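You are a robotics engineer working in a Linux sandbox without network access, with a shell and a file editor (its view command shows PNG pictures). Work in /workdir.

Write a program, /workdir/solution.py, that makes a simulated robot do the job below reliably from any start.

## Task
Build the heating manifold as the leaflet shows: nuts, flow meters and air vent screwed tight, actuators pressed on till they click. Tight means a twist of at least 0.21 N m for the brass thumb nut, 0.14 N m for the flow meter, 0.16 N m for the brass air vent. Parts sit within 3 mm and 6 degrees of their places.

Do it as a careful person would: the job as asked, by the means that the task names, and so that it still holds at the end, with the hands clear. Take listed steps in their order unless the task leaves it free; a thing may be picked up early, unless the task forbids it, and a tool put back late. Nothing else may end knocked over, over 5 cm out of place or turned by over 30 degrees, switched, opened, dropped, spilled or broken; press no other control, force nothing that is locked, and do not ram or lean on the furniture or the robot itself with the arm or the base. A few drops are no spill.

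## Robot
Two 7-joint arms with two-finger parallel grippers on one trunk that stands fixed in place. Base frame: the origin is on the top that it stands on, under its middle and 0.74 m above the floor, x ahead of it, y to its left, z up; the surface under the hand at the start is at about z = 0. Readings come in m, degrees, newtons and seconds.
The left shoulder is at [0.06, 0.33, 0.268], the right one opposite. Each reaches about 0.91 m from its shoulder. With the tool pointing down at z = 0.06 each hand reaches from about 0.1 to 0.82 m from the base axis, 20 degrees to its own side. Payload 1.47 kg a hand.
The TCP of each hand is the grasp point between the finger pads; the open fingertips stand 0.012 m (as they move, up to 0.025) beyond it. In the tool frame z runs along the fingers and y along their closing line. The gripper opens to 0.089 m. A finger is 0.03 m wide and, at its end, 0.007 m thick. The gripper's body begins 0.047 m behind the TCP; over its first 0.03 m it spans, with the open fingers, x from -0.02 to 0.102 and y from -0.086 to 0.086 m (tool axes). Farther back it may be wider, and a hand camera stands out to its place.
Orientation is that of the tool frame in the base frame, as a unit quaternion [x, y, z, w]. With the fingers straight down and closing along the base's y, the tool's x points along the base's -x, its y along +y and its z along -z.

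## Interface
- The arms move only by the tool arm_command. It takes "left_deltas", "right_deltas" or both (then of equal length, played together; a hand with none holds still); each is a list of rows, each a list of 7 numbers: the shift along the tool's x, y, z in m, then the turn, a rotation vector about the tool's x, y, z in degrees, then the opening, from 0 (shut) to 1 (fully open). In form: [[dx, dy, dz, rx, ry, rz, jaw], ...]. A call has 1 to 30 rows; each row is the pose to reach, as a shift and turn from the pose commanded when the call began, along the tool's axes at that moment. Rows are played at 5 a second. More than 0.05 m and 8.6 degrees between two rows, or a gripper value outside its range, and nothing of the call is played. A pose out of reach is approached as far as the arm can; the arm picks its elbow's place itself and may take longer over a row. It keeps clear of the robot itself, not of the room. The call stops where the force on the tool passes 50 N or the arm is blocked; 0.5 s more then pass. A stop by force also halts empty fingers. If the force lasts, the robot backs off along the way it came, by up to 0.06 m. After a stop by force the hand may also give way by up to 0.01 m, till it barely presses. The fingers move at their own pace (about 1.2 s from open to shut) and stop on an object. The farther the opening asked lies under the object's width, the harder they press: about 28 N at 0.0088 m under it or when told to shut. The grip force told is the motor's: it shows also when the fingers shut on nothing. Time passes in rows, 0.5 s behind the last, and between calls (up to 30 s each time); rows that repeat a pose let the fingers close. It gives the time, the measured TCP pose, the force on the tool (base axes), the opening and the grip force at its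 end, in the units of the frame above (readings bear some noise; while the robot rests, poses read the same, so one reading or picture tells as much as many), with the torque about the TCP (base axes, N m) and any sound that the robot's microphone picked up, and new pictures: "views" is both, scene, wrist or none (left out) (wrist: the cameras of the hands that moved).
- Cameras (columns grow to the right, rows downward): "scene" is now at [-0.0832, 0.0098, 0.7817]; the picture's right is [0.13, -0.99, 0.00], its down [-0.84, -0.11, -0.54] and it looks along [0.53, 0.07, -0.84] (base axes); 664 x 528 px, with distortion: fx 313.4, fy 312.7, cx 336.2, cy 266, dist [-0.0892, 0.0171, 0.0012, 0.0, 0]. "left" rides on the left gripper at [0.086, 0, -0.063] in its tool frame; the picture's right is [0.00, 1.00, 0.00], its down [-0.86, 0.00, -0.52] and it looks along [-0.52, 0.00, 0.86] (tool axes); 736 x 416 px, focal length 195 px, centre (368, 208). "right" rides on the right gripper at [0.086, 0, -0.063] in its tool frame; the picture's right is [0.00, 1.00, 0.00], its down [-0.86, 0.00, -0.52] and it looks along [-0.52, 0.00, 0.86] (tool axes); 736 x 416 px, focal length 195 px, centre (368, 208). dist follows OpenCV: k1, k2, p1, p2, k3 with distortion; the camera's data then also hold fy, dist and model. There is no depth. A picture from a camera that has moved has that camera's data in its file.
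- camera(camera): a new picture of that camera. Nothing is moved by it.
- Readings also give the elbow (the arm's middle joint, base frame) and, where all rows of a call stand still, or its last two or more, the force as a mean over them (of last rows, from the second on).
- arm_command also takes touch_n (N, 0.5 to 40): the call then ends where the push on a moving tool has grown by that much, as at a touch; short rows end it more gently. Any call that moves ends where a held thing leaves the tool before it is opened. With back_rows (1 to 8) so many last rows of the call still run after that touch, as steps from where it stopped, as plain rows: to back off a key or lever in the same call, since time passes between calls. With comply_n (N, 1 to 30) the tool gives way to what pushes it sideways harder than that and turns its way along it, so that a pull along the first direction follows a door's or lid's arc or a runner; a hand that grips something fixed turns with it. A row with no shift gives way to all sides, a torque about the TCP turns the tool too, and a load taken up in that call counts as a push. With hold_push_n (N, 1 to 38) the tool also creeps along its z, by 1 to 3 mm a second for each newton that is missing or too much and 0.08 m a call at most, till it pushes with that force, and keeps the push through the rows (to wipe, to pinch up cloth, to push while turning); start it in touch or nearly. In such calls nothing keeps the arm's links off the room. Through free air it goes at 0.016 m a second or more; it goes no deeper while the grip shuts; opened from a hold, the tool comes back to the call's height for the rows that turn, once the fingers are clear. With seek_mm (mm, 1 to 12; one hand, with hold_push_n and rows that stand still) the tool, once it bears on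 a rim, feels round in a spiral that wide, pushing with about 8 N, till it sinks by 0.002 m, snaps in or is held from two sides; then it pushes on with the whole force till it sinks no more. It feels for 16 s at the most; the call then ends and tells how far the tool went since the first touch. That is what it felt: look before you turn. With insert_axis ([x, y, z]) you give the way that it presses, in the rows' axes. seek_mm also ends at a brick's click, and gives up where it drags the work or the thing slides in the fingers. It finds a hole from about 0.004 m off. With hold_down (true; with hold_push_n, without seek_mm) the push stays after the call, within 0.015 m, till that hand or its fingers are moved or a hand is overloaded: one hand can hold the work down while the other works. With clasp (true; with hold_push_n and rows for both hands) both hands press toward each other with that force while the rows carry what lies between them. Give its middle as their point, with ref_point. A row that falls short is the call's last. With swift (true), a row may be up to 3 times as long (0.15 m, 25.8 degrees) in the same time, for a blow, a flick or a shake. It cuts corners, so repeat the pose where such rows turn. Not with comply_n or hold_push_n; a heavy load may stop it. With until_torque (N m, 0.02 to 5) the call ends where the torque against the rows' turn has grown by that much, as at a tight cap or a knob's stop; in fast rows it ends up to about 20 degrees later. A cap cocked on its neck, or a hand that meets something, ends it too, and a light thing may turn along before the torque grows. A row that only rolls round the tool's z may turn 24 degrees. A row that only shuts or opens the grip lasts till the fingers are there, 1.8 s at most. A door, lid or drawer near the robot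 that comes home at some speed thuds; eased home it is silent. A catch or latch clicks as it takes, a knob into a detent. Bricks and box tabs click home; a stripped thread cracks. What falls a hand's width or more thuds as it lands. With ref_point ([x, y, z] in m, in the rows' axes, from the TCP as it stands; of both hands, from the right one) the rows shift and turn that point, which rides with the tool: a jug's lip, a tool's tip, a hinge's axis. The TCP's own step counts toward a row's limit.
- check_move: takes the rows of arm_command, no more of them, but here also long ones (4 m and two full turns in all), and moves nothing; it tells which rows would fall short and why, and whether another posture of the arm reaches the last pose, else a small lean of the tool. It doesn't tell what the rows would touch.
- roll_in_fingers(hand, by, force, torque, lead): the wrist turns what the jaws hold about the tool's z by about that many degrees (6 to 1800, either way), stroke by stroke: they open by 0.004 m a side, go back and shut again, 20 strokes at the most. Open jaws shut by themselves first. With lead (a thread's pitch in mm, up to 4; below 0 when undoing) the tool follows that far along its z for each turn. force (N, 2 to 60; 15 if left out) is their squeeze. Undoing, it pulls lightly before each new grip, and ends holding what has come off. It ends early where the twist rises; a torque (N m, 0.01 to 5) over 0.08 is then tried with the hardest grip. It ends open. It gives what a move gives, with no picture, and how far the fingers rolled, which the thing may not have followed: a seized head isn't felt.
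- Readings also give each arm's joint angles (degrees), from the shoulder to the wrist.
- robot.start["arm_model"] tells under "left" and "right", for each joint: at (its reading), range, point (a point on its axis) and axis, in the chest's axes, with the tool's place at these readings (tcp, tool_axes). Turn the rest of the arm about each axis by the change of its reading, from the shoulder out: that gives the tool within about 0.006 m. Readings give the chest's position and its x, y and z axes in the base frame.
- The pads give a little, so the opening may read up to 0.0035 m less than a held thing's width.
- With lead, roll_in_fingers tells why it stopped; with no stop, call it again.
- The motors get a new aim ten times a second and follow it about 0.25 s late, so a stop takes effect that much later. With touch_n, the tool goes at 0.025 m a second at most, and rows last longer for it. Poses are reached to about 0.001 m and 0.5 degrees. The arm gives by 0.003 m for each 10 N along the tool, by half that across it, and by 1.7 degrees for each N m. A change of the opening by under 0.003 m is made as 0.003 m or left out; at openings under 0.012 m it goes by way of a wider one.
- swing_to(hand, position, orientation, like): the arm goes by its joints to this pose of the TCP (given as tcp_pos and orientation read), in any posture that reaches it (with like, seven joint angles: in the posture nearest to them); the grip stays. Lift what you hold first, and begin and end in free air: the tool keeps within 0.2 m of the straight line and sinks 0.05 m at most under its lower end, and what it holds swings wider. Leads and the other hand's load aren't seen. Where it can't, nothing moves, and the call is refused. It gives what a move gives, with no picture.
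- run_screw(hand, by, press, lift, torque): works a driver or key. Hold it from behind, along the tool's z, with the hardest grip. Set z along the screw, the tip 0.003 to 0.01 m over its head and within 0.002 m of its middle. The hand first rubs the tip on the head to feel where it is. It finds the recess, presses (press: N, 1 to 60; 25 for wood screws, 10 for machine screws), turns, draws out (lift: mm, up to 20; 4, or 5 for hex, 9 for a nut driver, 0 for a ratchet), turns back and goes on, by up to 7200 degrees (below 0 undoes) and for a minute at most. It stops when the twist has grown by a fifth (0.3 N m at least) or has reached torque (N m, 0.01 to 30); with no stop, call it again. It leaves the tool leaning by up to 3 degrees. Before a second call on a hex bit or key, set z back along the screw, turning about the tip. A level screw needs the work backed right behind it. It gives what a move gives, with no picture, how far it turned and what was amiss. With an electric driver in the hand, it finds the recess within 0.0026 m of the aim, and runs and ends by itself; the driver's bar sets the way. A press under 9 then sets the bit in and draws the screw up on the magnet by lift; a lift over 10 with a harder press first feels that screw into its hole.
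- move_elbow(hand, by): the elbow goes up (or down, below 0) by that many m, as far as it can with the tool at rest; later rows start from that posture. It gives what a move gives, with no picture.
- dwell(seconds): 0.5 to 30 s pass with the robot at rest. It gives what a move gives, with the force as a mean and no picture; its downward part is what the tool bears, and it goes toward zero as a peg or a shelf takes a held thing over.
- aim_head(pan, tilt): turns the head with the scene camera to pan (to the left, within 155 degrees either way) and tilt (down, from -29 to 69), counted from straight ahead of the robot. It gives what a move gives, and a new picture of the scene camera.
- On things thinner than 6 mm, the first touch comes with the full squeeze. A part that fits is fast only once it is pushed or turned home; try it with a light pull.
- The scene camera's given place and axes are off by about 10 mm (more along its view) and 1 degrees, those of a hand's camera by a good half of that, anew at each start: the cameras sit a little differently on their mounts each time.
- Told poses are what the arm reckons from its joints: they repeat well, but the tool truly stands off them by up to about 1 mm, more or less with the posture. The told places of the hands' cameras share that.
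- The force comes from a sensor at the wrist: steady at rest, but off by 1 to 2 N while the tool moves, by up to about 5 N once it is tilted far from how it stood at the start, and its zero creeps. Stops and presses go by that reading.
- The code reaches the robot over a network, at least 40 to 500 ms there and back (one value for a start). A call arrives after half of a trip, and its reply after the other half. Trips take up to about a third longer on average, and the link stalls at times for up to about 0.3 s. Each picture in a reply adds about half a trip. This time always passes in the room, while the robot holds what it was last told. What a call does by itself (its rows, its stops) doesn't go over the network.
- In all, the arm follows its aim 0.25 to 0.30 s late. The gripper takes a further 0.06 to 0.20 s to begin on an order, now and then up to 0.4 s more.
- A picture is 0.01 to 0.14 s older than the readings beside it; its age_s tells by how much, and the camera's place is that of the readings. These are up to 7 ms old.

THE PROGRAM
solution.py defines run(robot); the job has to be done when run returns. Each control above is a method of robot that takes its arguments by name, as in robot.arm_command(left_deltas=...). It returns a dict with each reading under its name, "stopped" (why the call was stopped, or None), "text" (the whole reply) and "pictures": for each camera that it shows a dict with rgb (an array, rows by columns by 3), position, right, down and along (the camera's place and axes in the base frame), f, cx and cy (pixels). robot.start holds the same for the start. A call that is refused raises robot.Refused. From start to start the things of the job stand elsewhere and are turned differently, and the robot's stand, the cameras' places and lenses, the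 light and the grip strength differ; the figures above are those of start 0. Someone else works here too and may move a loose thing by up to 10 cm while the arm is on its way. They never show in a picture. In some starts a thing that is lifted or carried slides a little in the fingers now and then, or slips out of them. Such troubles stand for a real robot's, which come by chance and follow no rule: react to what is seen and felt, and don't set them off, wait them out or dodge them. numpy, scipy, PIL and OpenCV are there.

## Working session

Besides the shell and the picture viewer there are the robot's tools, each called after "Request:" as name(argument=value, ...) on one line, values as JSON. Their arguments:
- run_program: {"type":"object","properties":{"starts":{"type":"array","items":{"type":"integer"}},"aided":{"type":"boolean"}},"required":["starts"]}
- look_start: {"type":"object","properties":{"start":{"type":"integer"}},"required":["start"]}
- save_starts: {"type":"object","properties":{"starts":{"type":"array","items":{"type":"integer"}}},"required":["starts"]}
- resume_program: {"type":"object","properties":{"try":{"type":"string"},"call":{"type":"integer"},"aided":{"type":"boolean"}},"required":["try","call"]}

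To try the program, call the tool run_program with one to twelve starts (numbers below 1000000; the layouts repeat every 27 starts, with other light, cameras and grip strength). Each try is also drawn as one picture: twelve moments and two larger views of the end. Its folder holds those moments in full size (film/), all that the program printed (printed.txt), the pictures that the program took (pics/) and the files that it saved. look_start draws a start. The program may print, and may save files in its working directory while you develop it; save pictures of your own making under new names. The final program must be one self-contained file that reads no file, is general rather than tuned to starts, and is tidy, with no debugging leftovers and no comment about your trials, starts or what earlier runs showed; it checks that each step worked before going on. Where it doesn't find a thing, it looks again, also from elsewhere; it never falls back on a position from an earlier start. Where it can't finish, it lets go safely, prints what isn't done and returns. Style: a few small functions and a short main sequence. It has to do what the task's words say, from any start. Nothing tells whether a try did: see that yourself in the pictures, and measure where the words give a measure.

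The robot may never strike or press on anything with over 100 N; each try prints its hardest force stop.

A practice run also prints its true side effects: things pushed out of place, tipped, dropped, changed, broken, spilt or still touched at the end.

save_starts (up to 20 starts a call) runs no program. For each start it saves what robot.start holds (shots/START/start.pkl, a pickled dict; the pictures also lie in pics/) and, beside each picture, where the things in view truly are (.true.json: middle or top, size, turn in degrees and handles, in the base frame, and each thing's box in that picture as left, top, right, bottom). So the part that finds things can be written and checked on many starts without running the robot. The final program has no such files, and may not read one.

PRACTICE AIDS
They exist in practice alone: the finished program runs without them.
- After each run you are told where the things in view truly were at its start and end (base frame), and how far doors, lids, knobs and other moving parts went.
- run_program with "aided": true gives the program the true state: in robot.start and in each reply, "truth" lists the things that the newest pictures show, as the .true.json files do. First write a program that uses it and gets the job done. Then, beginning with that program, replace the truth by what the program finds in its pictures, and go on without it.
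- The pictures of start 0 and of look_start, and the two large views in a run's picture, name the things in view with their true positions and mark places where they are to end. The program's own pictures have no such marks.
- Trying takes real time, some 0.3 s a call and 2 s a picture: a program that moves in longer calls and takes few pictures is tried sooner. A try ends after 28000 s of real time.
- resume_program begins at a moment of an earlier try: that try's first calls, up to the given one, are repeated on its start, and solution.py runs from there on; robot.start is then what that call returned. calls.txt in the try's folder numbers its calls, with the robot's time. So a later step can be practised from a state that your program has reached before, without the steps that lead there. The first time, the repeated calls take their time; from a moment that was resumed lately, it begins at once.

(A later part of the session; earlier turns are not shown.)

```bash
cd /workdir; cat dev/p2_see.py
```

```text
# ---------------------------------------------------------------- pictures

CAMERA = Pose([0.086, 0, -0.063], np.array([[0, 1, 0], [-0.8557, 0, -0.5175], [-0.5175, 0, 0.8557]]).T)
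MAT_TINT = np.array([-0.3, 0.21, 0.0])

# Each look is a mixture over log(red / green), log(green / blue) and log(brightness / that of the mat):
# share, three means, three spreads.
LOOKS = {
    "mat": [(0.8, -0.3, 0.21, 0.0, 0.06, 0.05, 0.2), (0.2, -0.25, 0.2, -0.5, 0.1, 0.08, 0.4)],
    "wood": [(0.8, 0.28, 0.47, 0.55, 0.05, 0.08, 0.25), (0.2, 0.28, 0.45, 0.0, 0.08, 0.12, 0.4)],
    "red": [(1.0, 1.0, 0.1, -0.2, 0.35, 0.2, 0.5)],
    "blue": [(1.0, -0.5, -0.5, 0.1, 0.25, 0.2, 0.5)],
    "brass": [(0.85, 0.3, 0.9, 0.1, 0.15, 0.35, 0.7), (0.15, 0.05, 0.3, 1.1, 0.08, 0.2, 0.3)],
    "white": [(1.0, 0.07, 0.09, 0.9, 0.06, 0.07, 0.35)],
    "grey": [(1.0, 0.03, 0.03, 0.3, 0.07, 0.08, 0.6)],
    "steel": [(1.0, 0.03, 0.03, 0.4, 0.08, 0.1, 0.6)],
    "black": [(1.0, 0.05, 0.1, -0.7, 0.15, 0.15, 0.45)],
    "clear": [(1.0, 0.05, 0.1, -0.1, 0.2, 0.15, 0.45)],
    "plate": [(1.0, -0.04, -0.07, 0.1, 0.05, 0.05, 0.3)],
}
TINT_LOW, TINT_STEP, TINT_BINS = np.array([-1.2, -1.2, -2.0]), np.array([0.04, 0.04, 0.125]), (80, 80, 32)


def evidence_table():
    """For each tint and look: the log odds of that look against the bare bench. The last row says nothing."""
    tints = TINT_LOW + TINT_STEP * (np.indices(TINT_BINS).reshape(3, -1).T + 0.5)
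    odds = {}
    for look, blobs in LOOKS.items():
        odds[look] = 0.004 + sum(share * np.exp(-0.5 * (((tints - blob[:3]) / blob[3:]) ** 2).sum(1)) / np.prod(blob[3:]) / 15.75
                                 for share, *blob in blobs)
    bench = 0.45 * (odds["mat"] + odds["wood"]) + 0.1 * np.mean(list(odds.values()), 0)
    table = np.clip(np.log(np.array(list(odds.values())) / bench), -2.5, 2.0).T
    return np.vstack([table, np.zeros(len(LOOKS))]).astype(np.float32)


EVIDENCE = evidence_table()


def sample(image, uv):
    flat = np.ascontiguousarray(uv.reshape(-1, 2), np.float32)
    count = len(flat)
    flat = np.resize(flat, (count // 1024 + 1, 1024, 2))
    values = cv2.remap(image, flat, None, cv2.INTER_LINEAR, borderMode=cv2.BORDER_REPLICATE)
    return values.reshape(-1, *image.shape[2:])[:count].reshape(*uv.shape[:-1], *image.shape[2:])


def balanced_tints(rgb):
    """Each pixel's tint, with the colour cast and the exposure taken from the mat."""
    logs = np.log(cv2.GaussianBlur(rgb.astype(np.float32), (0, 0), 0.7) + 4)
    tints = logs @ np.array([[1, 0, 1 / 3], [-1, 1, 1 / 3], [0, -1, 1 / 3]], np.float32)
    mat = tints[(np.abs(tints[..., :2] - MAT_TINT[:2]) < 0.15).all(-1)]
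    return tints - (np.median(mat, axis=0) - MAT_TINT if len(mat) > 3000 else [0, 0, 4.25])


class Thing:
    def __init__(self, kind, pose, shape=None):
        self.kind, self.shape, self.pose = kind, shape or SHAPES[kind], pose
        self.mounted = False

    @property
    def middle(self):
        return self.pose(self.shape.middle)

    @property
    def corners(self):
        return self.pose(self.shape.corners)

    def distance(self, points):
        return self.shape.distance(self.pose.local(points))

    def at(self, pose):
        return Thing(self.kind, pose, self.shape)

    def moved(self, turn=np.eye(3), shift=0.0):
        """The thing turned about its middle and shifted."""
        return self.at(Pose(self.middle + shift + turn @ (self.pose.p - self.middle), turn @ self.pose.R))

    def hides(self, points, eye, slack=0.3 * MM):
        points, eye = self.pose.local(points), self.pose.local(eye)
        near = np.linalg.norm(np.cross(self.shape.middle - eye, unit(points - eye)), axis=1) < self.shape.reach + 3 * MM
        if near.any():
            near[near] = self.shape.hides(points[near], eye, slack)
        return near


def edge_field(tones):
    """For each pixel, how clearly an edge peaks there, as a vector at twice the angle of its normal (length to 127)."""
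    gx, gy = (cv2.Sobel(tones, -1, k, 1 - k, scale=0.25) for k in (1, 0))
    xx, yy, xy = (cv2.GaussianBlur(product.sum(-1), (0, 0), 0.6) for product in (gx * gx, gy * gy, gx * gy))
    peak = cv2.dilate(xx + yy, np.ones((3, 3))) + 0.06 ** 2
    return (127 * np.stack([xx - yy, 2 * xy], -1) / peak[..., None]).astype(np.int8)


class Picture:
    """A hand camera's picture; `mount` is how the camera truly sits, from where it is told to be."""

    def __init__(self, data, opening, mount):
        axes = np.array([data["right"], data["down"], data["along"]]).T
        self.told = Pose(data["position"], Rotation.from_matrix(axes).as_matrix())
        self.tool, self.camera = self.told @ CAMERA.inv(), self.told @ mount
        self.focal, self.centre = data["f"], np.array([data["cx"], data["cy"]]) - 0.5
        self.rgb, self.size = data["rgb"], np.array(data["rgb"].shape[1::-1])
        self.field = edge_field(self.tones(self.rgb))
        bins = ((balanced_tints(self.rgb) - TINT_LOW) / TINT_STEP).astype(int)
        self.tints = np.ravel_multi_index(np.moveaxis(bins, -1, 0), TINT_BINS, mode="clip").astype(np.int32)
        self.hand = Thing("hand", self.tool, hand_shape(round(opening, 3), round(opening, 3)))
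        self.background = np.zeros(self.tints.shape, np.float32)

    @staticmethod
    def tones(rgb):
        """Colours on a scale where a change of hue counts for more than one of brightness."""
        logs = np.log(rgb.astype(np.float32) + 25)
        return logs - 0.72 * logs.mean(-1, keepdims=True)

    def project(self, points, camera=None):
        q = (camera or self.camera).local(points)
        return self.centre + self.focal * q[..., :2] / np.maximum(q[..., 2:], 1e-3)

    def rays(self, uv):
        q = (np.asarray(uv) - self.centre) / self.focal
        return unit(np.concatenate([q, np.ones_like(q[..., :1])], -1) @ self.camera.R.T)

    def shows(self, points, others=()):
        """Which points are in the picture and behind neither the hand nor one of the other things."""
        uv = self.project(points)
        shown = ((uv > 3) & (uv < self.size - 4)).all(-1)
        low = shown & (uv[:, 1] > 215)
        if low.any():
            shown[low] = ~self.hand.hides(points[low], self.camera.p, -MM)
        for other in others:
            shown &= ~other.hides(points, self.camera.p)
        return shown

    def unexplained(self, known):
        """The tints, blanked where the hand or a known thing is seen."""
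        uv = np.stack(np.meshgrid(*(np.arange(1.5, side, 4) for side in self.size)), -1)
        shown = self.shows(self.camera.p + self.rays(uv.reshape(-1, 2)), known).reshape(uv.shape[:2])
        return np.where(shown.repeat(4, 0).repeat(4, 1)[:self.size[1], :self.size[0]], self.tints, -1)

    def explain(self, things):
        """Discounts the colours and edges that these things account for, as they speak for nothing that lies on them."""
        masks, edges = {look: np.zeros(self.tints.shape, np.uint8) for look in LOOKS}, np.zeros(self.field.shape, np.float32)
        for thing in things:
            for uv, (nx, ny) in zip(*self.outline(thing, things)[1:]):
                ends = np.rint(uv + np.outer((-4, 4), (-ny, nx))).astype(int).tolist()
                cv2.line(edges, *ends, (nx * nx - ny * ny, 2 * nx * ny), 4)
            points = thing.pose(thing.shape.points)
            shown = self.shows(points, things)
            radii = 1.2 * thing.shape.spacing * self.focal / self.camera.local(points[shown])[:, 2] + 1
            for uv, radius, look in zip(self.project(points[shown]), radii, thing.shape.looks[shown]):
                cv2.circle(masks[look], np.rint(uv).astype(int).tolist(), int(radius), 1, -1)
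        self.background = np.maximum(0, (EVIDENCE[self.tints] * np.stack(list(masks.values()), -1)).max(-1))
        self.field = (self.field - edges * np.maximum((self.field * edges).sum(-1, keepdims=True), 0)).astype(np.int8)

    def lookup(self, image, points):
        u, v = np.moveaxis(np.clip(np.rint(self.project(points)), 0, self.size - 1).astype(int), -1, 0)
        return image[v, u]

    def outline(self, thing, others=()):
        """The thing's edges that show: their points in its frame, and their places and normals in the picture."""
        points, tangents = thing.shape.outline(thing.pose.local(self.camera.p))
        uv = self.project(thing.pose(points))
        along = self.project(thing.pose(points + tangents * MM)) - uv
        length = np.linalg.norm(along, axis=1) * self.camera.local(thing.pose(points))[:, 2] / self.focal
        keep = self.shows(thing.pose(points), others) & (length > 0.3 * MM)
        return points[keep], uv[keep], unit(along[keep][:, ::-1] * [1, -1])

    def edges_near(self, uv, normals, span):
        """For each place, how far along its normal the best edge lies, and how clear that edge is (0 to 1)."""
        steps = np.arange(-span - 1, span + 1.01, 0.5)
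        lines = uv[:, None] + steps[:, None] * normals[:, None]
        sideways = normals[:, None, ::-1] * [1, -1]
        profile = self.tones(np.mean([sample(self.rgb, lines + k * sideways) for k in (-1, 0, 1)], 0))
        slope = np.linalg.norm(profile[:, 2:] - profile[:, :-2], axis=-1)
        before, here, after = slope[:, :-2], slope[:, 1:-1], slope[:, 2:]
        merit = (here >= before) * (here > after) * here / (here + 0.06) * np.exp(-(steps[2:-2] / span) ** 2)
        rows, best = np.arange(len(uv)), merit.argmax(1)
        a, b, c = before[rows, best], here[rows, best], after[rows, best]
        offset = steps[2:-2][best] + 0.25 * np.clip((a - c) / (a - 2 * b + c - 1e-9), -1, 1)
        return offset, (merit.max(1, initial=0) > 0) * b * b / (b * b + 0.04 ** 2)

    def edge_match(self, thing, others, span):
        """The thing's edge points, with the places, normals and clearness of the nearest edges in the picture."""
        points, uv, normals = self.outline(thing, others)
        offset, weight = self.edges_near(uv, normals, span)
        return points, uv + normals * offset[:, None], normals, weight

    def misses(self, match, pose, camera=None):
        points, uv, normals, _ = match
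        return ((self.project(pose(points), camera) - uv) * normals).sum(1)

    def agreement(self, thing, others, turns, shifts):
        """For each turn about its middle and shift of the thing: colour evidence, pixels covered, edge evidence, edge length."""
        shape, eye, middle = thing.shape, thing.pose.local(self.camera.p), thing.middle
        moved = lambda points: (points - middle) @ turns.transpose(0, 2, 1) + (middle + shifts)[:, None]
        way = eye - shape.points
        pixels = shape.areas * (unit(way) * shape.normals).sum(1) * self.focal ** 2 / (way * way).sum(1)
        shown = pixels > 0
        shown[shown] = ~shape.hides(shape.points[shown], eye)
        points = thing.pose(shape.points[shown])
        pixels = pixels[shown] * self.shows(points, others)
        own = self.shows(points + 0.1 * unit(points - self.camera.p), [other for other in others if other.kind in PARTS and not other.mounted])
        colours = EVIDENCE[self.lookup(self.tints, moved(points)), [list(LOOKS).index(look) for look in shape.looks[shown]]]
        colours = np.maximum(colours - self.lookup(self.background, moved(points)), -2.5)
        points, _, normals = self.outline(thing, others)
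        nx, ny = normals.T
        edges = (self.lookup(self.field, moved(thing.pose(points))) * np.c_[nx * nx - ny * ny, 2 * nx * ny]).sum((1, 2)) / 127
        spacing = shape.spacing * self.focal / np.linalg.norm(eye - shape.middle)
        return np.array(np.broadcast_arrays(np.where(own, colours, np.minimum(colours, 0)) @ pixels, pixels.sum(), edges * spacing, len(points) * spacing))


# ---------------------------------------------------------------- fitting shapes to pictures

def robust_step(misses, weights, x, leeway, span):
    """One Gauss-Newton step on the misses (pixels); `leeway` is how far each parameter may plausibly be from 0."""
    now = misses(x)
    J = np.stack([(misses(x + step) - now) / 1e-5 for step in np.eye(len(x)) * 1e-5], 1)
    stiffness, step = np.diag(2.0 / np.asarray(leeway, float) ** 2), 0 * x
    for scale in (0.6 * span, 0.3 * span, 0.3 * span, 0.25 * span):
        w = weights / (1 + ((now + J @ step) / scale) ** 2) ** 2
        step = np.linalg.solve(J.T @ (J * w[:, None]) + stiffness, -J.T @ (w * now) - stiffness @ x)
    return x + step


def align(things, pictures, others, pivot, leeway, spans, focus=np.inf):
    """The motion about the pivot that lays the things' edges on those of the pictures; edges within the focus count most."""
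    x = np.zeros(6)
    motion = lambda y: pivot.nudged(y) @ pivot.inv()
    for span in spans:
        moved = [thing.at(motion(x) @ thing.pose) for thing in things]
        matches = [(picture, thing, picture.edge_match(now, [*others, *(other for other in moved if other is not now)], span))
                   for picture in pictures for thing, now in zip(things, moved)]
        misses = lambda y: np.concatenate([picture.misses(match, motion(y) @ thing.pose) for picture, thing, match in matches])
        weights = [match[-1] / (1 + (np.linalg.norm(thing.pose(match[0]) - pivot.p, axis=1) / focus) ** 2) for _, thing, match in matches]
        x = robust_step(misses, np.concatenate(weights), x, leeway, span)
    return motion(x)


def fit(thing, pictures, others=(), leeway=(0.008, 0.008, 0.004, 0.3, 0.3, 0.3), spans=(4, 3, 3, 2, 2), axes=np.eye(3)):
    """The thing, shifted along and turned about the given axes till its edges lie on those of the pictures."""
    return thing.at(align([thing], pictures, others, Pose(thing.middle, axes), leeway, spans) @ thing.pose)


def likeness(thing, pictures, others=(), turns=np.eye(3)[None], shifts=np.zeros((1, 3))):
    """How well the colours (-2.5 to 2) and the edges (-1 to 1) of the pictures agree with the thing."""
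    colours, pixels, edges, length = sum(picture.agreement(thing, others, turns, shifts) for picture in pictures)
    return colours / (pixels + 30), edges / (length + 15)


def settle(thing, pictures, others, spread, axes=np.eye(3), shares=(1.0, 0.8, 0.55, 0.35)):
    """The thing, moved to the best pose nearby by trying many at a time in a narrowing spread."""
    dice = np.random.default_rng(0)
    for share in shares:
        steps = dice.normal(size=(150, 6)) * spread * share
        steps = np.c_[steps[:, :3] @ axes.T, steps[:, 3:] @ axes.T]
        colours, edges = likeness(thing, pictures, others, Rotation.from_rotvec(steps[:, 3:]).as_matrix(), steps[:, :3])
        step = steps[np.argsort(colours + 2 * edges)[-4:]].mean(0)
        thing = thing.moved(Rotation.from_rotvec(step[3:]).as_matrix(), step[:3])
    return thing


def joint_likeness(things, pictures, others, motions):
    """How well the pictures agree with several things that have made each of these motions together."""
    turns, total = np.array([motion.R for motion in motions]), 0
    for thing, picture in itertools.product(things, pictures):
< truncated lines 268-269 >
...otal + picture.agreement(thing, [*others, *(other for other in things if other is not thing)], turns, shifts)
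    colours, pixels, edges, length = total
    return colours / (pixels + 30) + 2 * edges / (length + 15)


def displacement(things, pictures, others, pivot):
    """The level motion that the things have made together; a long one has to fit clearly better than a short one."""
    ticks, leeway = np.arange(-9, 10, 1.5) * MM, (0.004, 0.004, 1e-5, 1e-5, 1e-5, 0.015)
    motions = [Pose(pivot.p + (x, y, 0), spin(Z, turn)) @ pivot.inv() for x in ticks for y in ticks for turn in range(-2, 3)]
    short, long = (align([thing.at(start @ thing.pose) for thing in things], pictures, others, pivot, leeway, (6, 4, 3, 2, 2), 0.07) @ start
                   for start in (Pose(), motions[joint_likeness(things, pictures, others, motions).argmax()]))
    return long if np.diff(joint_likeness(things, pictures, others, [short, long])) > 0.08 else short


def best_views(thing, pictures, others=(), count=3):
    points = thing.pose(thing.shape.points[::len(thing.shape.points) // 20])
    worth = [picture.shows(points, others).mean() / max(np.linalg.norm(picture.camera.p - thing.middle), 1.3 * thing.shape.reach) ** 3
             for picture in pictures]
    return [pictures[k] for k in np.argsort(worth)[::-1][:count] if worth[k] > 0.15 * max(worth) or worth[k] == max(worth)]


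def rough_base(picture):
    """Where the base seems to stand in one picture, whose camera may sit well off its told place."""
    guesses = Survey([picture], [], (0.15, -0.35), (0.68, 0.35), lambda grid: [(MAT_TOP, True)]).candidates("base", RESTS["base"], 1)
    if not guesses:
        raise Trouble("the base is not in view")
    shifts = np.stack(np.meshgrid(*[np.arange(-30, 31, 5) * MM] * 3), -1).reshape(-1, 3)
    stripes = Thing("stripes", guesses[0].pose)
    best = np.argsort(likeness(stripes, [picture], [], np.eye(3)[None], shifts)[0])[-3:]
    fits = [fit(settle(guesses[0].moved(shift=shift), [picture], [], [0.003] * 3 + [0.008] * 3), [picture],
                leeway=[0.02] * 3 + [0.03] * 3, spans=(4, 3, 2, 2)) for shift in shifts[best]]
    return max(fits, key=lambda base: likeness(base, [picture])[1][0])


def calibrate(pictures):
    """The camera's mount and the base's pose, from pictures of the base taken from several sides."""
    alone = [rough_base(picture) for picture in pictures]
    matches = [(picture, picture.edge_match(base, [], 2)) for picture, base in zip(pictures, alone)]
    base = Pose([*np.mean([thing.pose.p for thing in alone], 0)[:2], PLATE_TOP])
    misses = lambda y: np.concatenate([picture.misses(match, base.nudged(y[6:]), picture.told.nudged(y[:6])) for picture, match in matches])
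    weights, x = np.concatenate([match[-1] for _, match in matches]), np.zeros(12)
    for span in (40, 10, 3, 2, 2):
        x = robust_step(misses, weights, x, [0.006] * 3 + [0.01] * 3 + [0.03, 0.03, 1e-4, 1e-4, 1e-4, 0.02], span)
    return Pose().nudged(x[:6]), base.nudged(x[6:]), np.median(np.abs(misses(x)))


# ---------------------------------------------------------------- finding things

class Survey:
    """The colour evidence of several pictures, gathered on level grids over a patch of the bench.

    `floors` gives, for the grid, the heights on which things may rest, each with the cells where that is so.
    """
    LEVEL = 6 * MM

    def __init__(self, pictures, known, low, high, floors, cell=3 * MM):
        self.cell = cell
        self.views = [(picture, picture.unexplained(known)) for picture in pictures]
        self.grid = np.stack(np.meshgrid(*(np.arange(a, b, self.cell) for a, b in zip(low, high)), 0.0, indexing="ij"), -1)[:, :, 0]
        self.floors, self.levels = floors(self.grid), {}

    def level(self, k):
        if k not in self.levels:
            points = self.grid + Z * k * self.LEVEL
            total, weights = np.zeros((*points.shape[:2], len(LOOKS)), np.float32), 1.0
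            for picture, tints in self.views:
                seen, way = picture.lookup(tints, points), picture.camera.p - points
                weight = ((seen >= 0) * way[..., 2] ** 2 / (way * way).sum(-1) ** 2.5).astype(np.float32)[..., None]
                evidence = np.maximum(EVIDENCE[seen] - picture.lookup(picture.background, points)[..., None], -2.5)
                total, weights = total + weight * evidence, weights + weight
            self.levels[k] = np.ascontiguousarray(np.moveaxis(total / weights, -1, 0))
        return self.levels[k]

    def scores(self, shape, pose):
        """For each cell, the evidence for the shape's upper side, less that for more of the same around it."""
        points, shares, looks = shape.upper_side(pose)
        around = np.vstack([points[::3] + (5 * MM + 1.4 * shape.spacing) * way for way in (X, Y, -X, -Y)])
        bare = shape.distance(pose.local(around)) > 5.5 * MM
        looks = np.array([list(LOOKS).index(look) for look in looks])
        points, looks = np.vstack([points, around[bare]]), np.r_[looks, np.tile(looks[::3], 4)[bare]]
        shares = np.r_[shares, np.full(bare.sum(), -0.6 / max(bare.sum(), 1))]
        cells, which = np.unique(np.c_[np.rint(points / [self.cell, self.cell, self.LEVEL]).astype(int), looks], axis=0, return_inverse=True)
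        rows, columns = self.grid.shape[:2]
        total = np.zeros((rows, columns), np.float32)
        for (i, j, k, look), share in zip(cells, np.bincount(which.ravel(), shares).astype(np.float32)):
            if abs(i) < rows and abs(j) < columns:
                total[max(-i, 0):rows - max(i, 0), max(-j, 0):columns - max(j, 0)] += \
                    share * self.level(k)[look, max(i, 0):rows + min(i, 0), max(j, 0):columns + min(j, 0)]
        return total

    def candidates(self, kind, rests, count):
        """The likeliest places of a thing of this kind, in each of the given ways to rest."""
        shape, found = SHAPES[kind], []
        for rest, headings in rests:
            best, choice, poses = np.full(self.grid.shape[:2], -9.0), np.zeros(self.grid.shape[:2], int), {}
            for n, (heading, (z, cells)) in enumerate(itertools.product(headings, self.floors)):
                R = spin(Z, heading) @ rest
                poses[n] = Pose(Z * (z - (shape.corners @ R[2]).min()) - R @ shape.middle * [1, 1, 0], R)
                scores = np.where(cells, self.scores(shape, poses[n]), -9.0)
                choice[scores > best], best = n, np.maximum(best, scores)
            peaks = np.argwhere((best == cv2.dilate(best, np.ones((5, 5)))) & (best > 0.5))
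            for i, j in sorted(peaks, key=lambda cell: -best[tuple(cell)])[:count]:
                found.append((best[i, j], Thing(kind, poses[choice[i, j]].shifted(self.grid[i, j]))))
        return [thing for _, thing in sorted(found, key=lambda item: -item[0])]


class AssemblySurvey(Survey):
    """A survey for parts that have fallen on the assembly. A strap, being steel on steel, is looked for by its long edges."""
    LINES = np.array([[[x, y, 0] for x in range(-60, 61, 15)] for y in (-10, 10, 0)]) * MM

    def __init__(self, pictures, known, low, high, cell):
        super().__init__(pictures, known, low, high, lambda grid: [(z, True) for z in np.arange(0.015, 0.115, 0.012)], cell)

    @staticmethod
    def axes(beams):
        return Rotation.from_euler("ZY", beams[:, 3:], degrees=True).as_matrix()

    def beam_scores(self, beams, blur):
        """For each beam (place, heading, slope): how well its sides fall on edges, with steel between them."""
        points, total = np.einsum("nij,abj->nabi", self.axes(beams), self.LINES, optimize=True) + beams[:, None, None, :3], 0
        for picture, tints in self.views:
            field = cv2.GaussianBlur(picture.field * (tints >= 0)[..., None] * np.float32(blur / 127), (0, 0), blur)
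            dx, dy = unit(picture.project(points[:, 2, -1]) - picture.project(points[:, 2, 0])).T
            edges = np.einsum("nabk,nk->na", picture.lookup(field, points[:, :2]), np.c_[dy * dy - dx * dx, -2 * dx * dy]) / 9
            steel = EVIDENCE[picture.lookup(tints, points[:, 2]), list(LOOKS).index("steel")]
            total = total + np.sqrt(np.maximum(edges, 0)).sum(1) + 0.6 * np.minimum(steel, 0.5).mean(1)
        return total

    def candidates(self, kind, rests, count):
        if kind != "strap":
            return super().candidates(kind, rests, count)
        dice, low, high = np.random.default_rng(0), (*self.grid[0, 0, :2], 0.03, 0, -40), (*self.grid[-1, -1, :2], 0.115, 180, 40)
        beams = dice.uniform(low, high, (200000, 5))
        beams = beams[np.argsort(np.concatenate([self.beam_scores(part, 2.5) for part in np.split(beams, 10)]))[-400:]]
        for share in np.geomspace(1, 0.25, 8):
            steps = dice.normal(size=(len(beams), 40, 5)) * share * (0.012, 0.002, 0.005, 2, 6) * (np.arange(40) > 0)[:, None]
            steps[..., :3] = steps[..., :3] @ self.axes(beams).transpose(0, 2, 1)
            trials = beams[:, None] + steps
            scores = self.beam_scores(trials.reshape(-1, 5), 2.5 * share + 0.3).reshape(len(beams), -1)
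            beams = trials[np.arange(len(beams)), scores.argmax(1)]
        beams, found = beams[np.argsort(-scores.max(1))], []
        for beam, R in zip(beams, self.axes(beams)):
            strap = Thing(kind, Pose(beam[:3], R) @ Pose(Z * -0.010))
            if len(found) < count + 3 and all(np.mean(other.distance(strap.corners) < 0.01) < 0.5 for other in found):
                found.append(strap)
        return found


def stranded(thing):
    """Whether this is a strap that lies up on other steel, where its colour says little."""
    return thing.kind == "strap" and thing.middle[2] > 0.035


def merit(thing, pictures, others):
    colour, edges = likeness(thing, pictures, others)
    colour = colour + 0.3 * stranded(thing)
    limits = [] if thing.kind in BARS else [11 * edges[0] - 2.2, 6 * colour[0] - 1.5]
    return min([colour[0] + 3 * edges[0] - 1.2 - 0.5 * (thing.kind in BARS)] + limits) * thing.shape.areas.sum() ** 0.5


def lowered(thing, ground):
    corners = thing.corners
    return thing.moved(shift=Z * (ground(corners) - corners[:, 2]).max())


def at_rest(thing, ground):
    """The thing laid down in the nearest of the ways it can rest on level ground."""
    up = thing.pose.R[2]
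    facing = spin(Z, np.degrees(np.arctan2(up[1], -up[0])) * -(thing.kind in ROUND))
    rests = [facing @ rest[2] for rest, _ in RESTS[thing.kind] + TUMBLED.get(thing.kind, []) if abs(angle(rest[2], Z) - LEANING) > 1]
    return lowered(thing.moved(turn_onto(thing.pose.R @ max(rests, key=up.dot), Z)), ground)


def identified(bar, pictures, known, doubt=0.03):
    """The bar with the colour, the direction and the side up that the pictures bear out best; in doubt it stays as it is."""
    options = [Thing(kind, bar.pose @ Pose(R=spin(Z, turn) @ spin(X, roll))) for kind in BARS for turn in (0, 180) for roll in (0, 180)]
    return max([bar, *options], key=lambda option: np.ravel(likeness(option, pictures, known)) @ [1, 2] + doubt * (option is bar))


def squared(bar, pictures, known):
    """The bar without a slight roll, which glare on its chamfers can feign."""
    roll = np.degrees(np.arctan2(*bar.pose.R[2, 1:]))
    if abs(roll) > 10:
        return bar
    return fit(bar.at(bar.pose @ Pose(R=spin(X, -roll))), pictures, known, (0.008, 0.008, 0.004, 0.003, 0.1, 0.1), (3, 2, 2), bar.pose.R)


def polished(guess, views, known, ground):
    """The guess fitted to the views. A thing that lies may be turned another way; one that has nothing to lean on rests level."""
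    judge = lambda thing: merit(thing, views, known)
    spread, axes, starts = np.r_[0.003, 0.003, 0.002, np.array([0.005, 0.005, 0.007]) / guess.shape.reach], np.eye(3), [guess]
    if guess.kind not in ROUND:
        spread, axes = np.array([0.003, 0.003, 0.002, 0.03, 0.025, 0.035]), guess.pose.R
        rolls = (-22, -11, 11, 22) if guess.kind in BARS else (-60, -30, 30, 60, 90) if stranded(guess) else ()
        starts += [guess.moved(spin(axes[:, 0], roll)) for roll in rolls]
        spread = spread * ((2, 1, 1.5, 5, 1.5, 1) if stranded(guess) else 1)
    elif abs(guess.pose.axis[2]) < 0.5:
        turns = range(0, 360, 45) if guess.kind in ("actuator", "vent") else (0, 180)
        starts = [settle(guess.moved(spin(Z, turn)), views[:2], known, spread * [1, 1, 0.5, 0.3, 0.3, 1], shares=(1.0, 0.7)) for turn in turns]
        starts = sorted(starts, key=judge)[-2:]
    elif guess.kind == "actuator":
        starts.append(guess.moved(spin(X, 180)))
    free = max((fit(settle(start, views, known, spread, axes), views, known, spans=(3, 2, 2)) for start in starts), key=judge)
    if guess.kind in BARS:
        free = squared(fit(identified(free, views, known), views, known, spans=(3, 2, 2)), views, known)
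    level, propped = at_rest(free, ground), any(other.distance(free.corners).min() < 3 * MM for other in known)
    level = level.moved(shift=Z * propped * max(0.0, free.middle[2] - level.middle[2]))
    level = fit(level, views, known, (0.008, 0.008, 0.003 if propped else 0.0005, 0.003, 0.003, 0.3), (3, 2, 2))
    doubt = 0.08 if propped or np.ptp(ground(free.corners)) else 0.3
    return level if judge(level) > judge(free) - doubt * abs(judge(free)) else free


def find(wanted, surveys, pictures, known, ground, astray):
    """The best explanation of the surveys' pictures by at most so many things of each kind."""
    trials, found = [], []
    for (kind, count), survey in itertools.product(wanted.items(), surveys):
        for guess in survey.candidates(kind, RESTS[kind] + {**TUMBLED, **PROPPED}.get(kind, []) * (kind in astray), count + 1):
            near = [other for other in known if other.distance(guess.middle) < guess.shape.reach + 0.12]
            views = best_views(guess, pictures, near, 5 if stranded(guess) else 3)
            if likeness(guess, views, near)[0][0] > -0.2 - 0.3 * stranded(guess):
                thing = polished(guess, views, near, ground)
                thing = identified(thing, pictures, known, doubt=0) if kind in BARS else thing
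                if ground(thing.middle) >= 0 and max(view.shows(thing.corners, near).mean() for view in views) > 0.2:
                    trials.append((merit(thing, views, known), thing, views))
    while trials:
        trials.sort(key=lambda trial: trial[0])
        before, thing, views = trials.pop()
        if before < 0:
            break
        twice = any(other.kind == thing.kind and other.distance(thing.middle) < 0 for other in known + found)
        if twice or np.mean(np.min([other.distance(thing.corners) for other in known + found], 0) < -MM) > 0.15:
            continue
        now = merit(thing, views, known + found)
        if now < before - 1e-3:
            trials.append((now, thing, views))
        elif sum(other.kind == thing.kind for other in found) < wanted.get(thing.kind, 0):
            found.append(thing)
    return found
```

```bash
cd /workdir; sed -n 150,283p dev/p1_shapes.py; cat dev/harness.py dev/rec.py tmp/mk.py tmp/clean.py tmp/edit.py tmp/cl.py tmp/show.py
```

```text
        """The skin that shows from above in this pose: its points, their shares of it, and their looks."""
        shares = self.areas * (self.normals @ pose.R[2])
        shown = (shares > 0.3 * self.areas) & ~self.hides(self.points, pose.local(Z))
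        return pose(self.points[shown]), shares[shown] / shares[shown].sum(), self.looks[shown]

    def outline(self, eye):
        """Points and directions of the edges that show from the eye."""
        lines = self.creases + [line for piece in self.pieces for line in piece.limbs(eye, self.spacing)]
        points, tangents = (np.vstack(part) for part in zip(*lines))
        shown = ~self.hides(points, eye)
        return points[shown], tangents[shown]


def bar_shape(colour):
    """Along x lies the bar, with the thermometer well at +x; z points up from its axis."""
    pieces = [Block("steel", (-142, 142), (-16, 16), (-12, 12)), Block("steel", (-142, 142), (-12, 12), (-16, 16)),
              Block("steel", (-142, 142), (-14.3, 14.3), (-14.3, 14.3), sharp=False),
              Round("brass", 16, 37, 9, bore=4, x=WELL), Round("brass", 16, 19, 14, x=VENT_PORT)]
    pieces.append(Round("brass", 19, 28, 6.5, x=VENT_PORT) if colour == "red" else Round("brass", 19, 25, 9, x=VENT_PORT))
    for x in PORTS:
        pieces += [Round("brass", -38, -16, 10, x=x), Round("brass", 16, 19, 14, x=x)]
        pieces.append(Round("brass", 19, 31, 8, x=x) if colour == "red" else Round("brass", 19, 31, 12.5, x=x))
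    for s in (-1, 1):
        pieces += [Block("brass", (142 * s, 155 * s), (-14, 14), (-12, 12), sharp=False),
                   Block(colour, (-70, 70), (16 * s, 16 * s), (-6, 6)),
                   Block(colour, (105 * s, 109 * s), (-13, 13), (16.3, 16.3))]
        pieces += [Block(colour, (105 * s, 109 * s), (y, y), (-12, 12)) for y in (-16.3, 16.3)]
    return Shape(*pieces, spacing=5)


def base_shape():
    """The origin is the middle of the plate's top."""
    pieces = [Block("plate", (-85, 85), (-150, 150), (-6, 0))]
    for s, colour in ((1, "red"), (-1, "blue")):
        pieces += [Block(colour, (69 * s, 81 * s), (-70, 70), (0.2, 0.2)), Block(colour, (7 * s, 21 * s), (-25, 25), (0.2, 0.2)),
                   Block("steel", (-71, 71), (78 * s, 98 * s), (0, 31), sharp=False), Round("steel", 31, 90, 3, y=STUD * s)]
        pieces += [Block("steel", (x, x + 6), (78 * s, 98 * s), (31, 50), sharp=False) for x in (-67.5, -28.5, 22.5, 61.5)]
    return Shape(*pieces, spacing=5)


def thermometer_shape(colour):
    return Shape(Round("steel", 0, 21, 3.5), Round(colour, 21, 31, 18), Round("white", 31, 31, 15.2))


def fingertip(opening):
    """How far the fingertips stand beyond the TCP: they swing on 55 mm links."""
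    return np.sqrt(0.055 ** 2 - (opening / 2 - 0.009) ** 2) - 0.030


@functools.cache
def hand_shape(width, opening):
    """The hand with its camera, and the room that its fingers sweep between the two openings."""
    tip, inner, outer = fingertip(width) / MM, width / 2 / MM, opening / 2 / MM
    pieces = [Block("white", (-34, 34), (-54, 54), (-100, -47)), Round("white", -240, -100, 45)]
    for s in (-1, 1):
        pieces += [Block("black", (-half, half), (s * inner, s * (outer + thick)), (tip - far, tip - near))
                   for half, thick, near, far in ((15, 7, 0, 14), (15, 12, 14, 42), (16, 22, 42, 56), (12, 36, 56, 66), (12, 50, 66, 85))]
    return Shape(*pieces, Block("clear", (34, 102), (-30, 30), (-90, -47)), spacing=6)


def fixtures_shape():
    """What is fixed to the bench around the base: rests for the bars, pegs for the thermometers, and a label."""
    rests = [Block("wood", (x - 8, x + 8), (y - 28, y + 28), (-6, 20)) for x in (-88, 88) for y in (244, 334)]
    pegs = [Round("wood", -6, 20, 11, x=70, y=y) for y in (-292, -362)]
    return Shape(*rests, *pegs, Block("white", (265, 305), (-410, -245), (-7, -5)))


PORTS, WELL, VENT_PORT, STUD, BAR_OFFSET = (-50, 0, 50), 127, -127, 88, 45
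MAT_TOP, PLATE_TOP = 0.009, 0.015
SHAPES = {
    "base": base_shape(),
    "stripes": Shape(*(piece for piece in base_shape().pieces if piece.look in ("red", "blue"))),
    "fixtures": fixtures_shape(),
    "leaflet": Shape(Block("white", (0, 150), (-214, 214), (-10, 305)), spacing=8),
    "robot": Shape(Round("black", 0, 400, 32), Round("black", 0, 12, 55), *(Round("white", 0, top, radius, x=60, y=y)
                   for y in (-330, 330) for top, radius in ((12, 66), (330, 50))),
                   *(Block("white", (-40, 20), (y - 30, y + 30), (0, 70)) for y in (-330, 330)), spacing=8),
    "red bar": bar_shape("red"),
    "blue bar": bar_shape("blue"),
    "strap": Shape(Block("steel", (-66, 66), (-10, 10), (0, 10)), Block("steel", (-66, -62), (-10, 10), (-5, 0), False),
                   Block("steel", (62, 66), (-10, 10), (-5, 0), False), Round("black", 10, 10, 4)),
    "nut": Shape(Round("brass", 0, 5.5, 7), Round("brass", 5.5, 14, 14), Round("black", 14, 14, 2.5)),
    "meter": Shape(Round("brass", 0, 15, 12.5), Round("black", 15, 27, 9.5), Round("clear", 27, 62, 7)),
    "collar": Shape(Round("red", 0, 13, 15.3, bore=9.8)),
    "vent": Shape(Round("brass", 0, 14, 11.5), Round("brass", 14, 47, 15), Round("black", 47, 56, 4.2)),
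    "actuator": Shape(Round("grey", 0, 8.2, 17.8, bore=12.5), Round("white", 8.2, 31, 21), Round("grey", 7.5, 8.2, 12.5),
                      Round("grey", 31, 34.2, 21), Round("white", 34.2, 45.5, 21), Round("white", 45.5, 50, 21, 17), Round("blue", 50, 51, 9.2)),
    "red thermometer": thermometer_shape("red"),
    "blue thermometer": thermometer_shape("blue"),
}

PARTS = {"red bar": 1, "blue bar": 1, "strap": 2, "nut": 2, "meter": 3, "collar": 3, "vent": 1, "actuator": 3,
         "red thermometer": 1, "blue thermometer": 1}
BARS = ("red bar", "blue bar")
ROUND = set(PARTS) - {*BARS, "strap"}
RINGS = ("nut", "collar")

# The ways in which a thing can rest, each with the headings that look different.
UPRIGHT, UPSIDE_DOWN, AROUND, LEANING = (np.eye(3), [0]), (spin(Y, 180), [0]), range(0, 360, 20), 35
RESTS = {"base": [UPRIGHT], "strap": [(np.eye(3), range(0, 180, 6))],
         "nut": [UPRIGHT, (spin(Y, LEANING), AROUND[::2])], "collar": [UPRIGHT, (spin(Y, LEANING), AROUND[::2])],
         "meter": [UPRIGHT, (spin(Y, 97), AROUND)], "vent": [UPRIGHT, (spin(Y, 90), AROUND)],
         "actuator": [UPRIGHT, UPSIDE_DOWN, (spin(Y, 90), AROUND)]}
for colour in ("red", "blue"):
    RESTS[colour + " bar"] = [(spin(X, roll), range(0, 360, 5)) for roll in (0, 90, -90)]
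    RESTS[colour + " thermometer"] = [UPRIGHT, (spin(Y, 53), AROUND[::2]), UPSIDE_DOWN]

# Further ways in which a part may lie once it has gone astray. A strap on its back is not looked for: only touch tells it from an upright one.
ON_EDGE = (spin(Y, 90), AROUND[::2])
TUMBLED = {"nut": [UPSIDE_DOWN, ON_EDGE], "collar": [ON_EDGE],
           "red thermometer": [ON_EDGE], "blue thermometer": [ON_EDGE], "strap": [(spin(X, 90), range(0, 360, 6)), (spin(X, 180), [])]}
PROPPED = dict.fromkeys(BARS, [(spin(X, roll), range(0, 360, 5)) for roll in (45, 135, 180)])


# ---------------------------------------------------------------- the leaflet

Seat = collections.namedtuple("Seat", "kind support x y z turn", defaults=[0])
LEAFLET = [
    [Seat("red bar", "base", 45, 0, 46, -90), Seat("blue bar", "base", -45, 0, 46, -90)],
    [Seat("strap", "base", 0, y, 62.5) for y in (STUD, -STUD)],
    [Seat("nut", "base", 0, y, 72.5) for y in (STUD, -STUD)],
    [Seat("meter", "red bar", x, 0, 20) for x in PORTS],
    [Seat("collar", "red bar", x, 0, 34.5) for x in PORTS],
    [Seat("vent", "red bar", VENT_PORT, 0, 20)],
    [Seat("actuator", "blue bar", x, 0, 20) for x in PORTS],
    [Seat(colour + " thermometer", colour + " bar", WELL, 0, 18) for colour in ("red", "blue")],
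]

# How a part goes on: the heights (mm) over its final place at which it meets the rim of its seat and at which it
# rests once it has slid on; for a thread, the pitch (mm) and the twist (N m) that counts as tight.
Joint = collections.namedtuple("Joint", "rim rest pitch tight", defaults=[0, 0, 0])
JOINTS = {"red bar": Joint(20), "blue bar": Joint(20), "strap": Joint(25.5), "nut": Joint(15.5, 5.5, 1.0, 0.21),
          "meter": Joint(10, 5, 1.5, 0.14), "collar": Joint(48), "vent": Joint(10, 5, 1.5, 0.16), "actuator": Joint(10, 2),
          "red thermometer": Joint(19), "blue thermometer": Joint(19)}
"""development wrapper: runs the built source with call logging and notes"""
import sys,time,traceback,pickle,numpy as np
sys.path.insert(0,'/workdir/dev')
from rec import Rec
import build
NAMES={'red bar':'red flow bar','blue bar':'blue return bar','strap':'clamp strap','collar':'red lock collar','nut':'brass thumb nut','meter':'flow meter','vent':'brass air vent','actuator':'white actuator'}
def launch(robot,entry='run',extra='',resume=None):
    src=build.source()+extra;open('src.py','w').write(src)
    g={'__name__':'sol'};exec(compile(src,'src.py','exec'),g)
    robot=Rec(robot);f=open('notes.txt','w');rf=open('records.pkl','wb')
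    def fmt(w):
        if isinstance(w,(np.ndarray,tuple)):
            try: a=np.ravel(w).astype(float);return str(np.round(a,2 if np.abs(a).max()<2 else 1).tolist()).replace(' ','')
            except Exception: pass
        return '%.3g'%w if isinstance(w,float) else str(w).replace('\n',' | ')
    def note(*words): f.write('[%d %.0fs] '%(robot.n,robot.time)+' '.join(map(fmt,words))+'\n');f.flush()
    def seen(t):
        tilt=g['angle'](t.pose.axis,g['Z']);out='%s(%d,%d,%d|%d)'%(t.kind,*np.round(t.middle*1000),round(tilt))
        ts=[u for u in robot.truth if u['name']==NAMES.get(t.kind,t.kind) and np.linalg.norm(u['centre']-t.middle)<0.03]
        if ts:
            u=min(ts,key=lambda u:np.linalg.norm(u['centre']-t.middle));mid=(t.corners.min(0)+t.corners.max(0))/2 if False else t.middle
            out+='{%.1f,%.1f,%.1f|%d}'%(*((u['centre']-mid)*1000),round(u['tilt']-tilt))
        return out
    P=lambda q:(q.p,q.R);T=lambda ts:[(t.kind,*P(t.pose)) for t in ts]
    def snapshot(cell):
        b=cell.bench
        return dict(n=robot.n,model=robot.start['arm_model'],chest=robot.start['chest position'],origin=P(b.origin),base=P(b.base.pose),loose=T(b.loose),
            mounted={tuple(s):T([t])[0] for s,t in b.mounted.items()},busy=cell.arms.index(cell.busy),dropped=set(cell.astray),done=[tuple(s) for s in b.fast],rolled={tuple(s):r for s,r in cell.rolled.items()},
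            arms=[dict(mount=P(a.mount),opening=a.opening,width=a.width,held=a.held and (a.held.kind,*P(a.held.pose),a.held_width,dict(vars(a.grasp),pose=P(a.grasp.pose)))) for a in cell.arms])
    cur=[0];DONE=[[]];CELL=[None]
    def record(label,thing,arm):
        pickle.dump(dict(snapshot(CELL[0]),label=label,thing=T([thing])[0],side=arm.side,index=robot.index),rf);rf.flush()
    def checkpoint(cell,k):
        if isinstance(k,int): note('=== step',len(cell.bench.fast))
        pickle.dump(snapshot(cell),open('state_%d.pkl'%robot.n,'wb'))
    st=pickle.load(open('/workdir/runs/%s/state_%s.pkl'%resume,'rb')) if resume else None
    if st: robot.start=dict(robot.start,arm_model=st['model']);robot.start['chest position']=st['chest'];robot.n=st['n']
    def remaining(steps): return [s for s in steps if not set(s)<=CELL[0].bench.fast]
    def restore(cell):
        CELL[0]=cell
        if not st: return False
        load(g,cell,st)
        return True
    g.update(remaining=remaining,checkpoint=checkpoint,restore=restore,note=note,seen=seen,record=record,ROBOT=robot)
    try: g[entry](robot)
    except Exception:
        note('EXC',traceback.format_exc());print(traceback.format_exc()[-200:])
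    note('end real %.0f cpu %.0f'%(time.time()-robot.t0,time.process_time()))
def load(g,cell,st):
    Pose,Thing=g['Pose'],g['Thing'];b=cell.bench=g['Bench'](Pose(*st['origin']));b.base.pose=Pose(*st['base'])
    b.loose=[Thing(k,Pose(p,R)) for k,p,R in st['loose']];b.mounted={g['Seat'](*s):Thing(k,Pose(p,R)) for s,(k,p,R) in st['mounted'].items()}
    for a,d in zip(cell.arms,st['arms']):
        a.mount=Pose(*d['mount']);a.opening=d['opening'];h=d['held'];a.held,a.held_width,a.grasp=(Thing(h[0],Pose(h[1],h[2])),h[3],g['Grasp'].__new__(g['Grasp'])) if h else (None,0,None)
        if h: vars(a.grasp).update(h[4],pose=Pose(*h[4]['pose']))
    if cell.arms: cell.busy=cell.arms[st['busy']]
    cell.astray=st['dropped'] if isinstance(st['dropped'],set) else set(g['PARTS']) if st['dropped'] else set();b.fast={g['Seat'](*s) for s in st['done']};cell.rolled={s:0. for s in b.mounted};cell.rolled.update({g['Seat'](*s):r for s,r in st.get('rolled',{}).items()})
    for t in b.mounted.values(): t.mounted=True
import pickle,time,os,numpy as np,cv2
LIMIT=3600
class Rec:
    """development proxy: logs every call; pictures go to files of their own"""
    def __init__(s,robot):
        s._r=robot;s.start=robot.start;s.Refused=robot.Refused;s.n=0;s.time=0;s.truth=[];s.index=-1;s.f=open('calls.pkl','wb');s._dump(('start',{},robot.start));s.t0=time.time()
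    def _dump(s,x):
        s.index+=1;name,kw,r=x;pics={}
        for cam,p in (r.get('pictures') or {}).items():
            f='img_%04d_%s.png'%(s.index,cam);cv2.imwrite(f,p['rgb'][...,::-1]);pics[cam]=dict(p,rgb=f)
        pickle.dump((name,kw,dict(r,pictures=pics)),s.f);s.f.flush()
    def __getattr__(s,name):
        fn=getattr(s._r,name)
        def call(**kw):
            if time.time()-s.t0>LIMIT: raise RuntimeError('real time limit')
            try: r=fn(**kw)
            except s.Refused as e:
                s._dump((name,kw,{'refused':str(e)}));raise
            s.n+=1;s.last=r;s.truth=([t for t in r['truth']]+[t for t in s.truth if not any(u['name']==t['name'] and np.linalg.norm(np.subtract(u['centre'],t['centre']))<0.035 for u in r['truth'])])[:60] if name=='camera' and r.get('truth') else s.truth;s.time=r.get('time',s.time);s._dump((name,kw,r));return r
        return call
def calls(path):
    f=open(path+'/calls.pkl','rb');out=[]
    while True:
        try: out.append(pickle.load(f))
        except EOFError: return out
def picture(path,reply):
    (cam,p),=reply['pictures'].items()
    return dict(p,side=cam,rgb=cv2.imread(path+'/'+p['rgb'])[...,::-1].copy() if isinstance(p['rgb'],str) else p['rgb'])
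"""mk.py [run step] [entry extra-file]: writes the dev wrapper solution.py"""
import sys
a=sys.argv[1:]
res=',resume=(%r,%r)'%(a[0],a[1]) if a and a[0]!='-' else ''
ex=',%r,open(%r).read()'%(a[2],'/workdir/'+a[3]) if len(a)>2 else ''
open('/workdir/solution.py','w').write("import sys;sys.path.insert(0,'/workdir/dev')\nimport harness\ndef run(robot): harness.launch(robot%s%s)\n"%(ex,res))
"""writes the self-contained solution.py: the built source without the development hooks"""
import sys,ast,re;sys.path.insert(0,'/workdir/dev')
import build
src=build.source();lines=src.split('\n');drop=set()
for node in ast.walk(ast.parse(src)):
    hook=isinstance(node,ast.Expr) and isinstance(node.value,ast.Call) and getattr(node.value.func,'id','') in('note','record','checkpoint')
    if hook: drop|=set(range(node.lineno-1,node.end_lineno))
    if isinstance(node,ast.FunctionDef) and node.name in('note','tail'): drop|=set(range(node.lineno-1,node.end_lineno+2))
s='\n'.join(l for k,l in enumerate(lines) if k not in drop)
def sub(a,b):
    global s
    assert s.count(a)==1,(a,s.count(a));s=s.replace(a,b)
s=re.sub(r'( +)else:\n(?!\1 )','',s)
sub('        if not restore(cell):\n    ','')
sub('remaining(LEAFLET)','LEAFLET')
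sub('except Trouble as trouble:\n            if mishaps','except Trouble:\n            if mishaps')
compile(s,'solution.py','exec')
for w in('note(','seen(','record(','checkpoint','restore','remaining','tail('): assert w not in s,w
open(sys.argv[1] if sys.argv[1:] else '/workdir/solution.py','w').write(s);print(len(s.split('\n')),'lines')
def sub(p,pairs):
    s=open(p).read()
    for a,b in pairs:
        assert s.count(a)==1,(p,a,s.count(a))
        s=s.replace(a,b)
    open(p,'w').write(s)
def between(p,a,b,new):
    s=open(p).read();i=s.index(a);j=s.index(b,i) if b else len(s)
    open(p,'w').write(s[:i]+new+s[j:])
import sys;sys.path.insert(0,'/workdir/dev')
from rec import calls
import numpy as np
from scipy.spatial.transform import Rotation
run,a,b=sys.argv[1],int(sys.argv[2]),int(sys.argv[3])
cs=calls('/workdir/runs/'+run);off=int(sys.argv[4]) if len(sys.argv)>4 else 0;k=off-1
for n,kw,r in cs:
    k+='refused' not in r
    if not a<=k<=b or n in('dwell','start'): continue
    side='left' if ('left_deltas' in kw or kw.get('hand')=='left') else 'right'
    kk=' '.join('%s=%s'%(x[:7],len(v) if 'deltas' in x else np.round(v,2).tolist() if isinstance(v,list) else v) for x,v in kw.items())
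    if 'text' in r and 'time' in r and n!='camera':
        R=Rotation.from_quat(r[side+'_orientation']).as_matrix()
        print(k,n[:4],kk,np.round(np.array(r[side+'_tcp_pos'])*1000,1).tolist(),'tilt%.0f'%np.degrees(np.arccos(min(1,-R[2,2]))),'F',r[side+'_ft_force'],'w%.1f'%(1000*r[side+'_grip_width']),'j',np.round(r[side+'_joint angles']).astype(int).tolist(),r['text'].split('head pan')[-1].split(']',1)[1].replace('\n',' ').replace('the force on the tool changed by as much as was asked; the commanded pose now lies on the row\'s line, as far along as the tool got','touch')[:260])
    else: print(k,n[:4],kk,r.get('refused',''))
"""show.py RUN idx... : tiles pictures of a run (by call number) to tmp/show.png"""
import sys;sys.path.insert(0,'/workdir/dev')
from rec import calls
import cv2,numpy as np,glob
run=sys.argv[1];want=[int(a) for a in sys.argv[2:]]
cs=calls('/workdir/runs/'+run);k=-1;ims=[]
for n,kw,r in cs:
    k+='refused' not in r
    if k in want and r.get('pictures'):
        for cam,p in r['pictures'].items():
            im=cv2.imread('/workdir/runs/'+run+'/'+p['rgb']);cv2.putText(im,'%d %s'%(k,cam),(5,20),0,0.7,(0,255,255),2);ims.append(im)
while len(ims)%2: ims.append(ims[0]*0)
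cv2.imwrite('/workdir/tmp/show.png',np.vstack([np.hstack(ims[i:i+2]) for i in range(0,len(ims),2)]))
```

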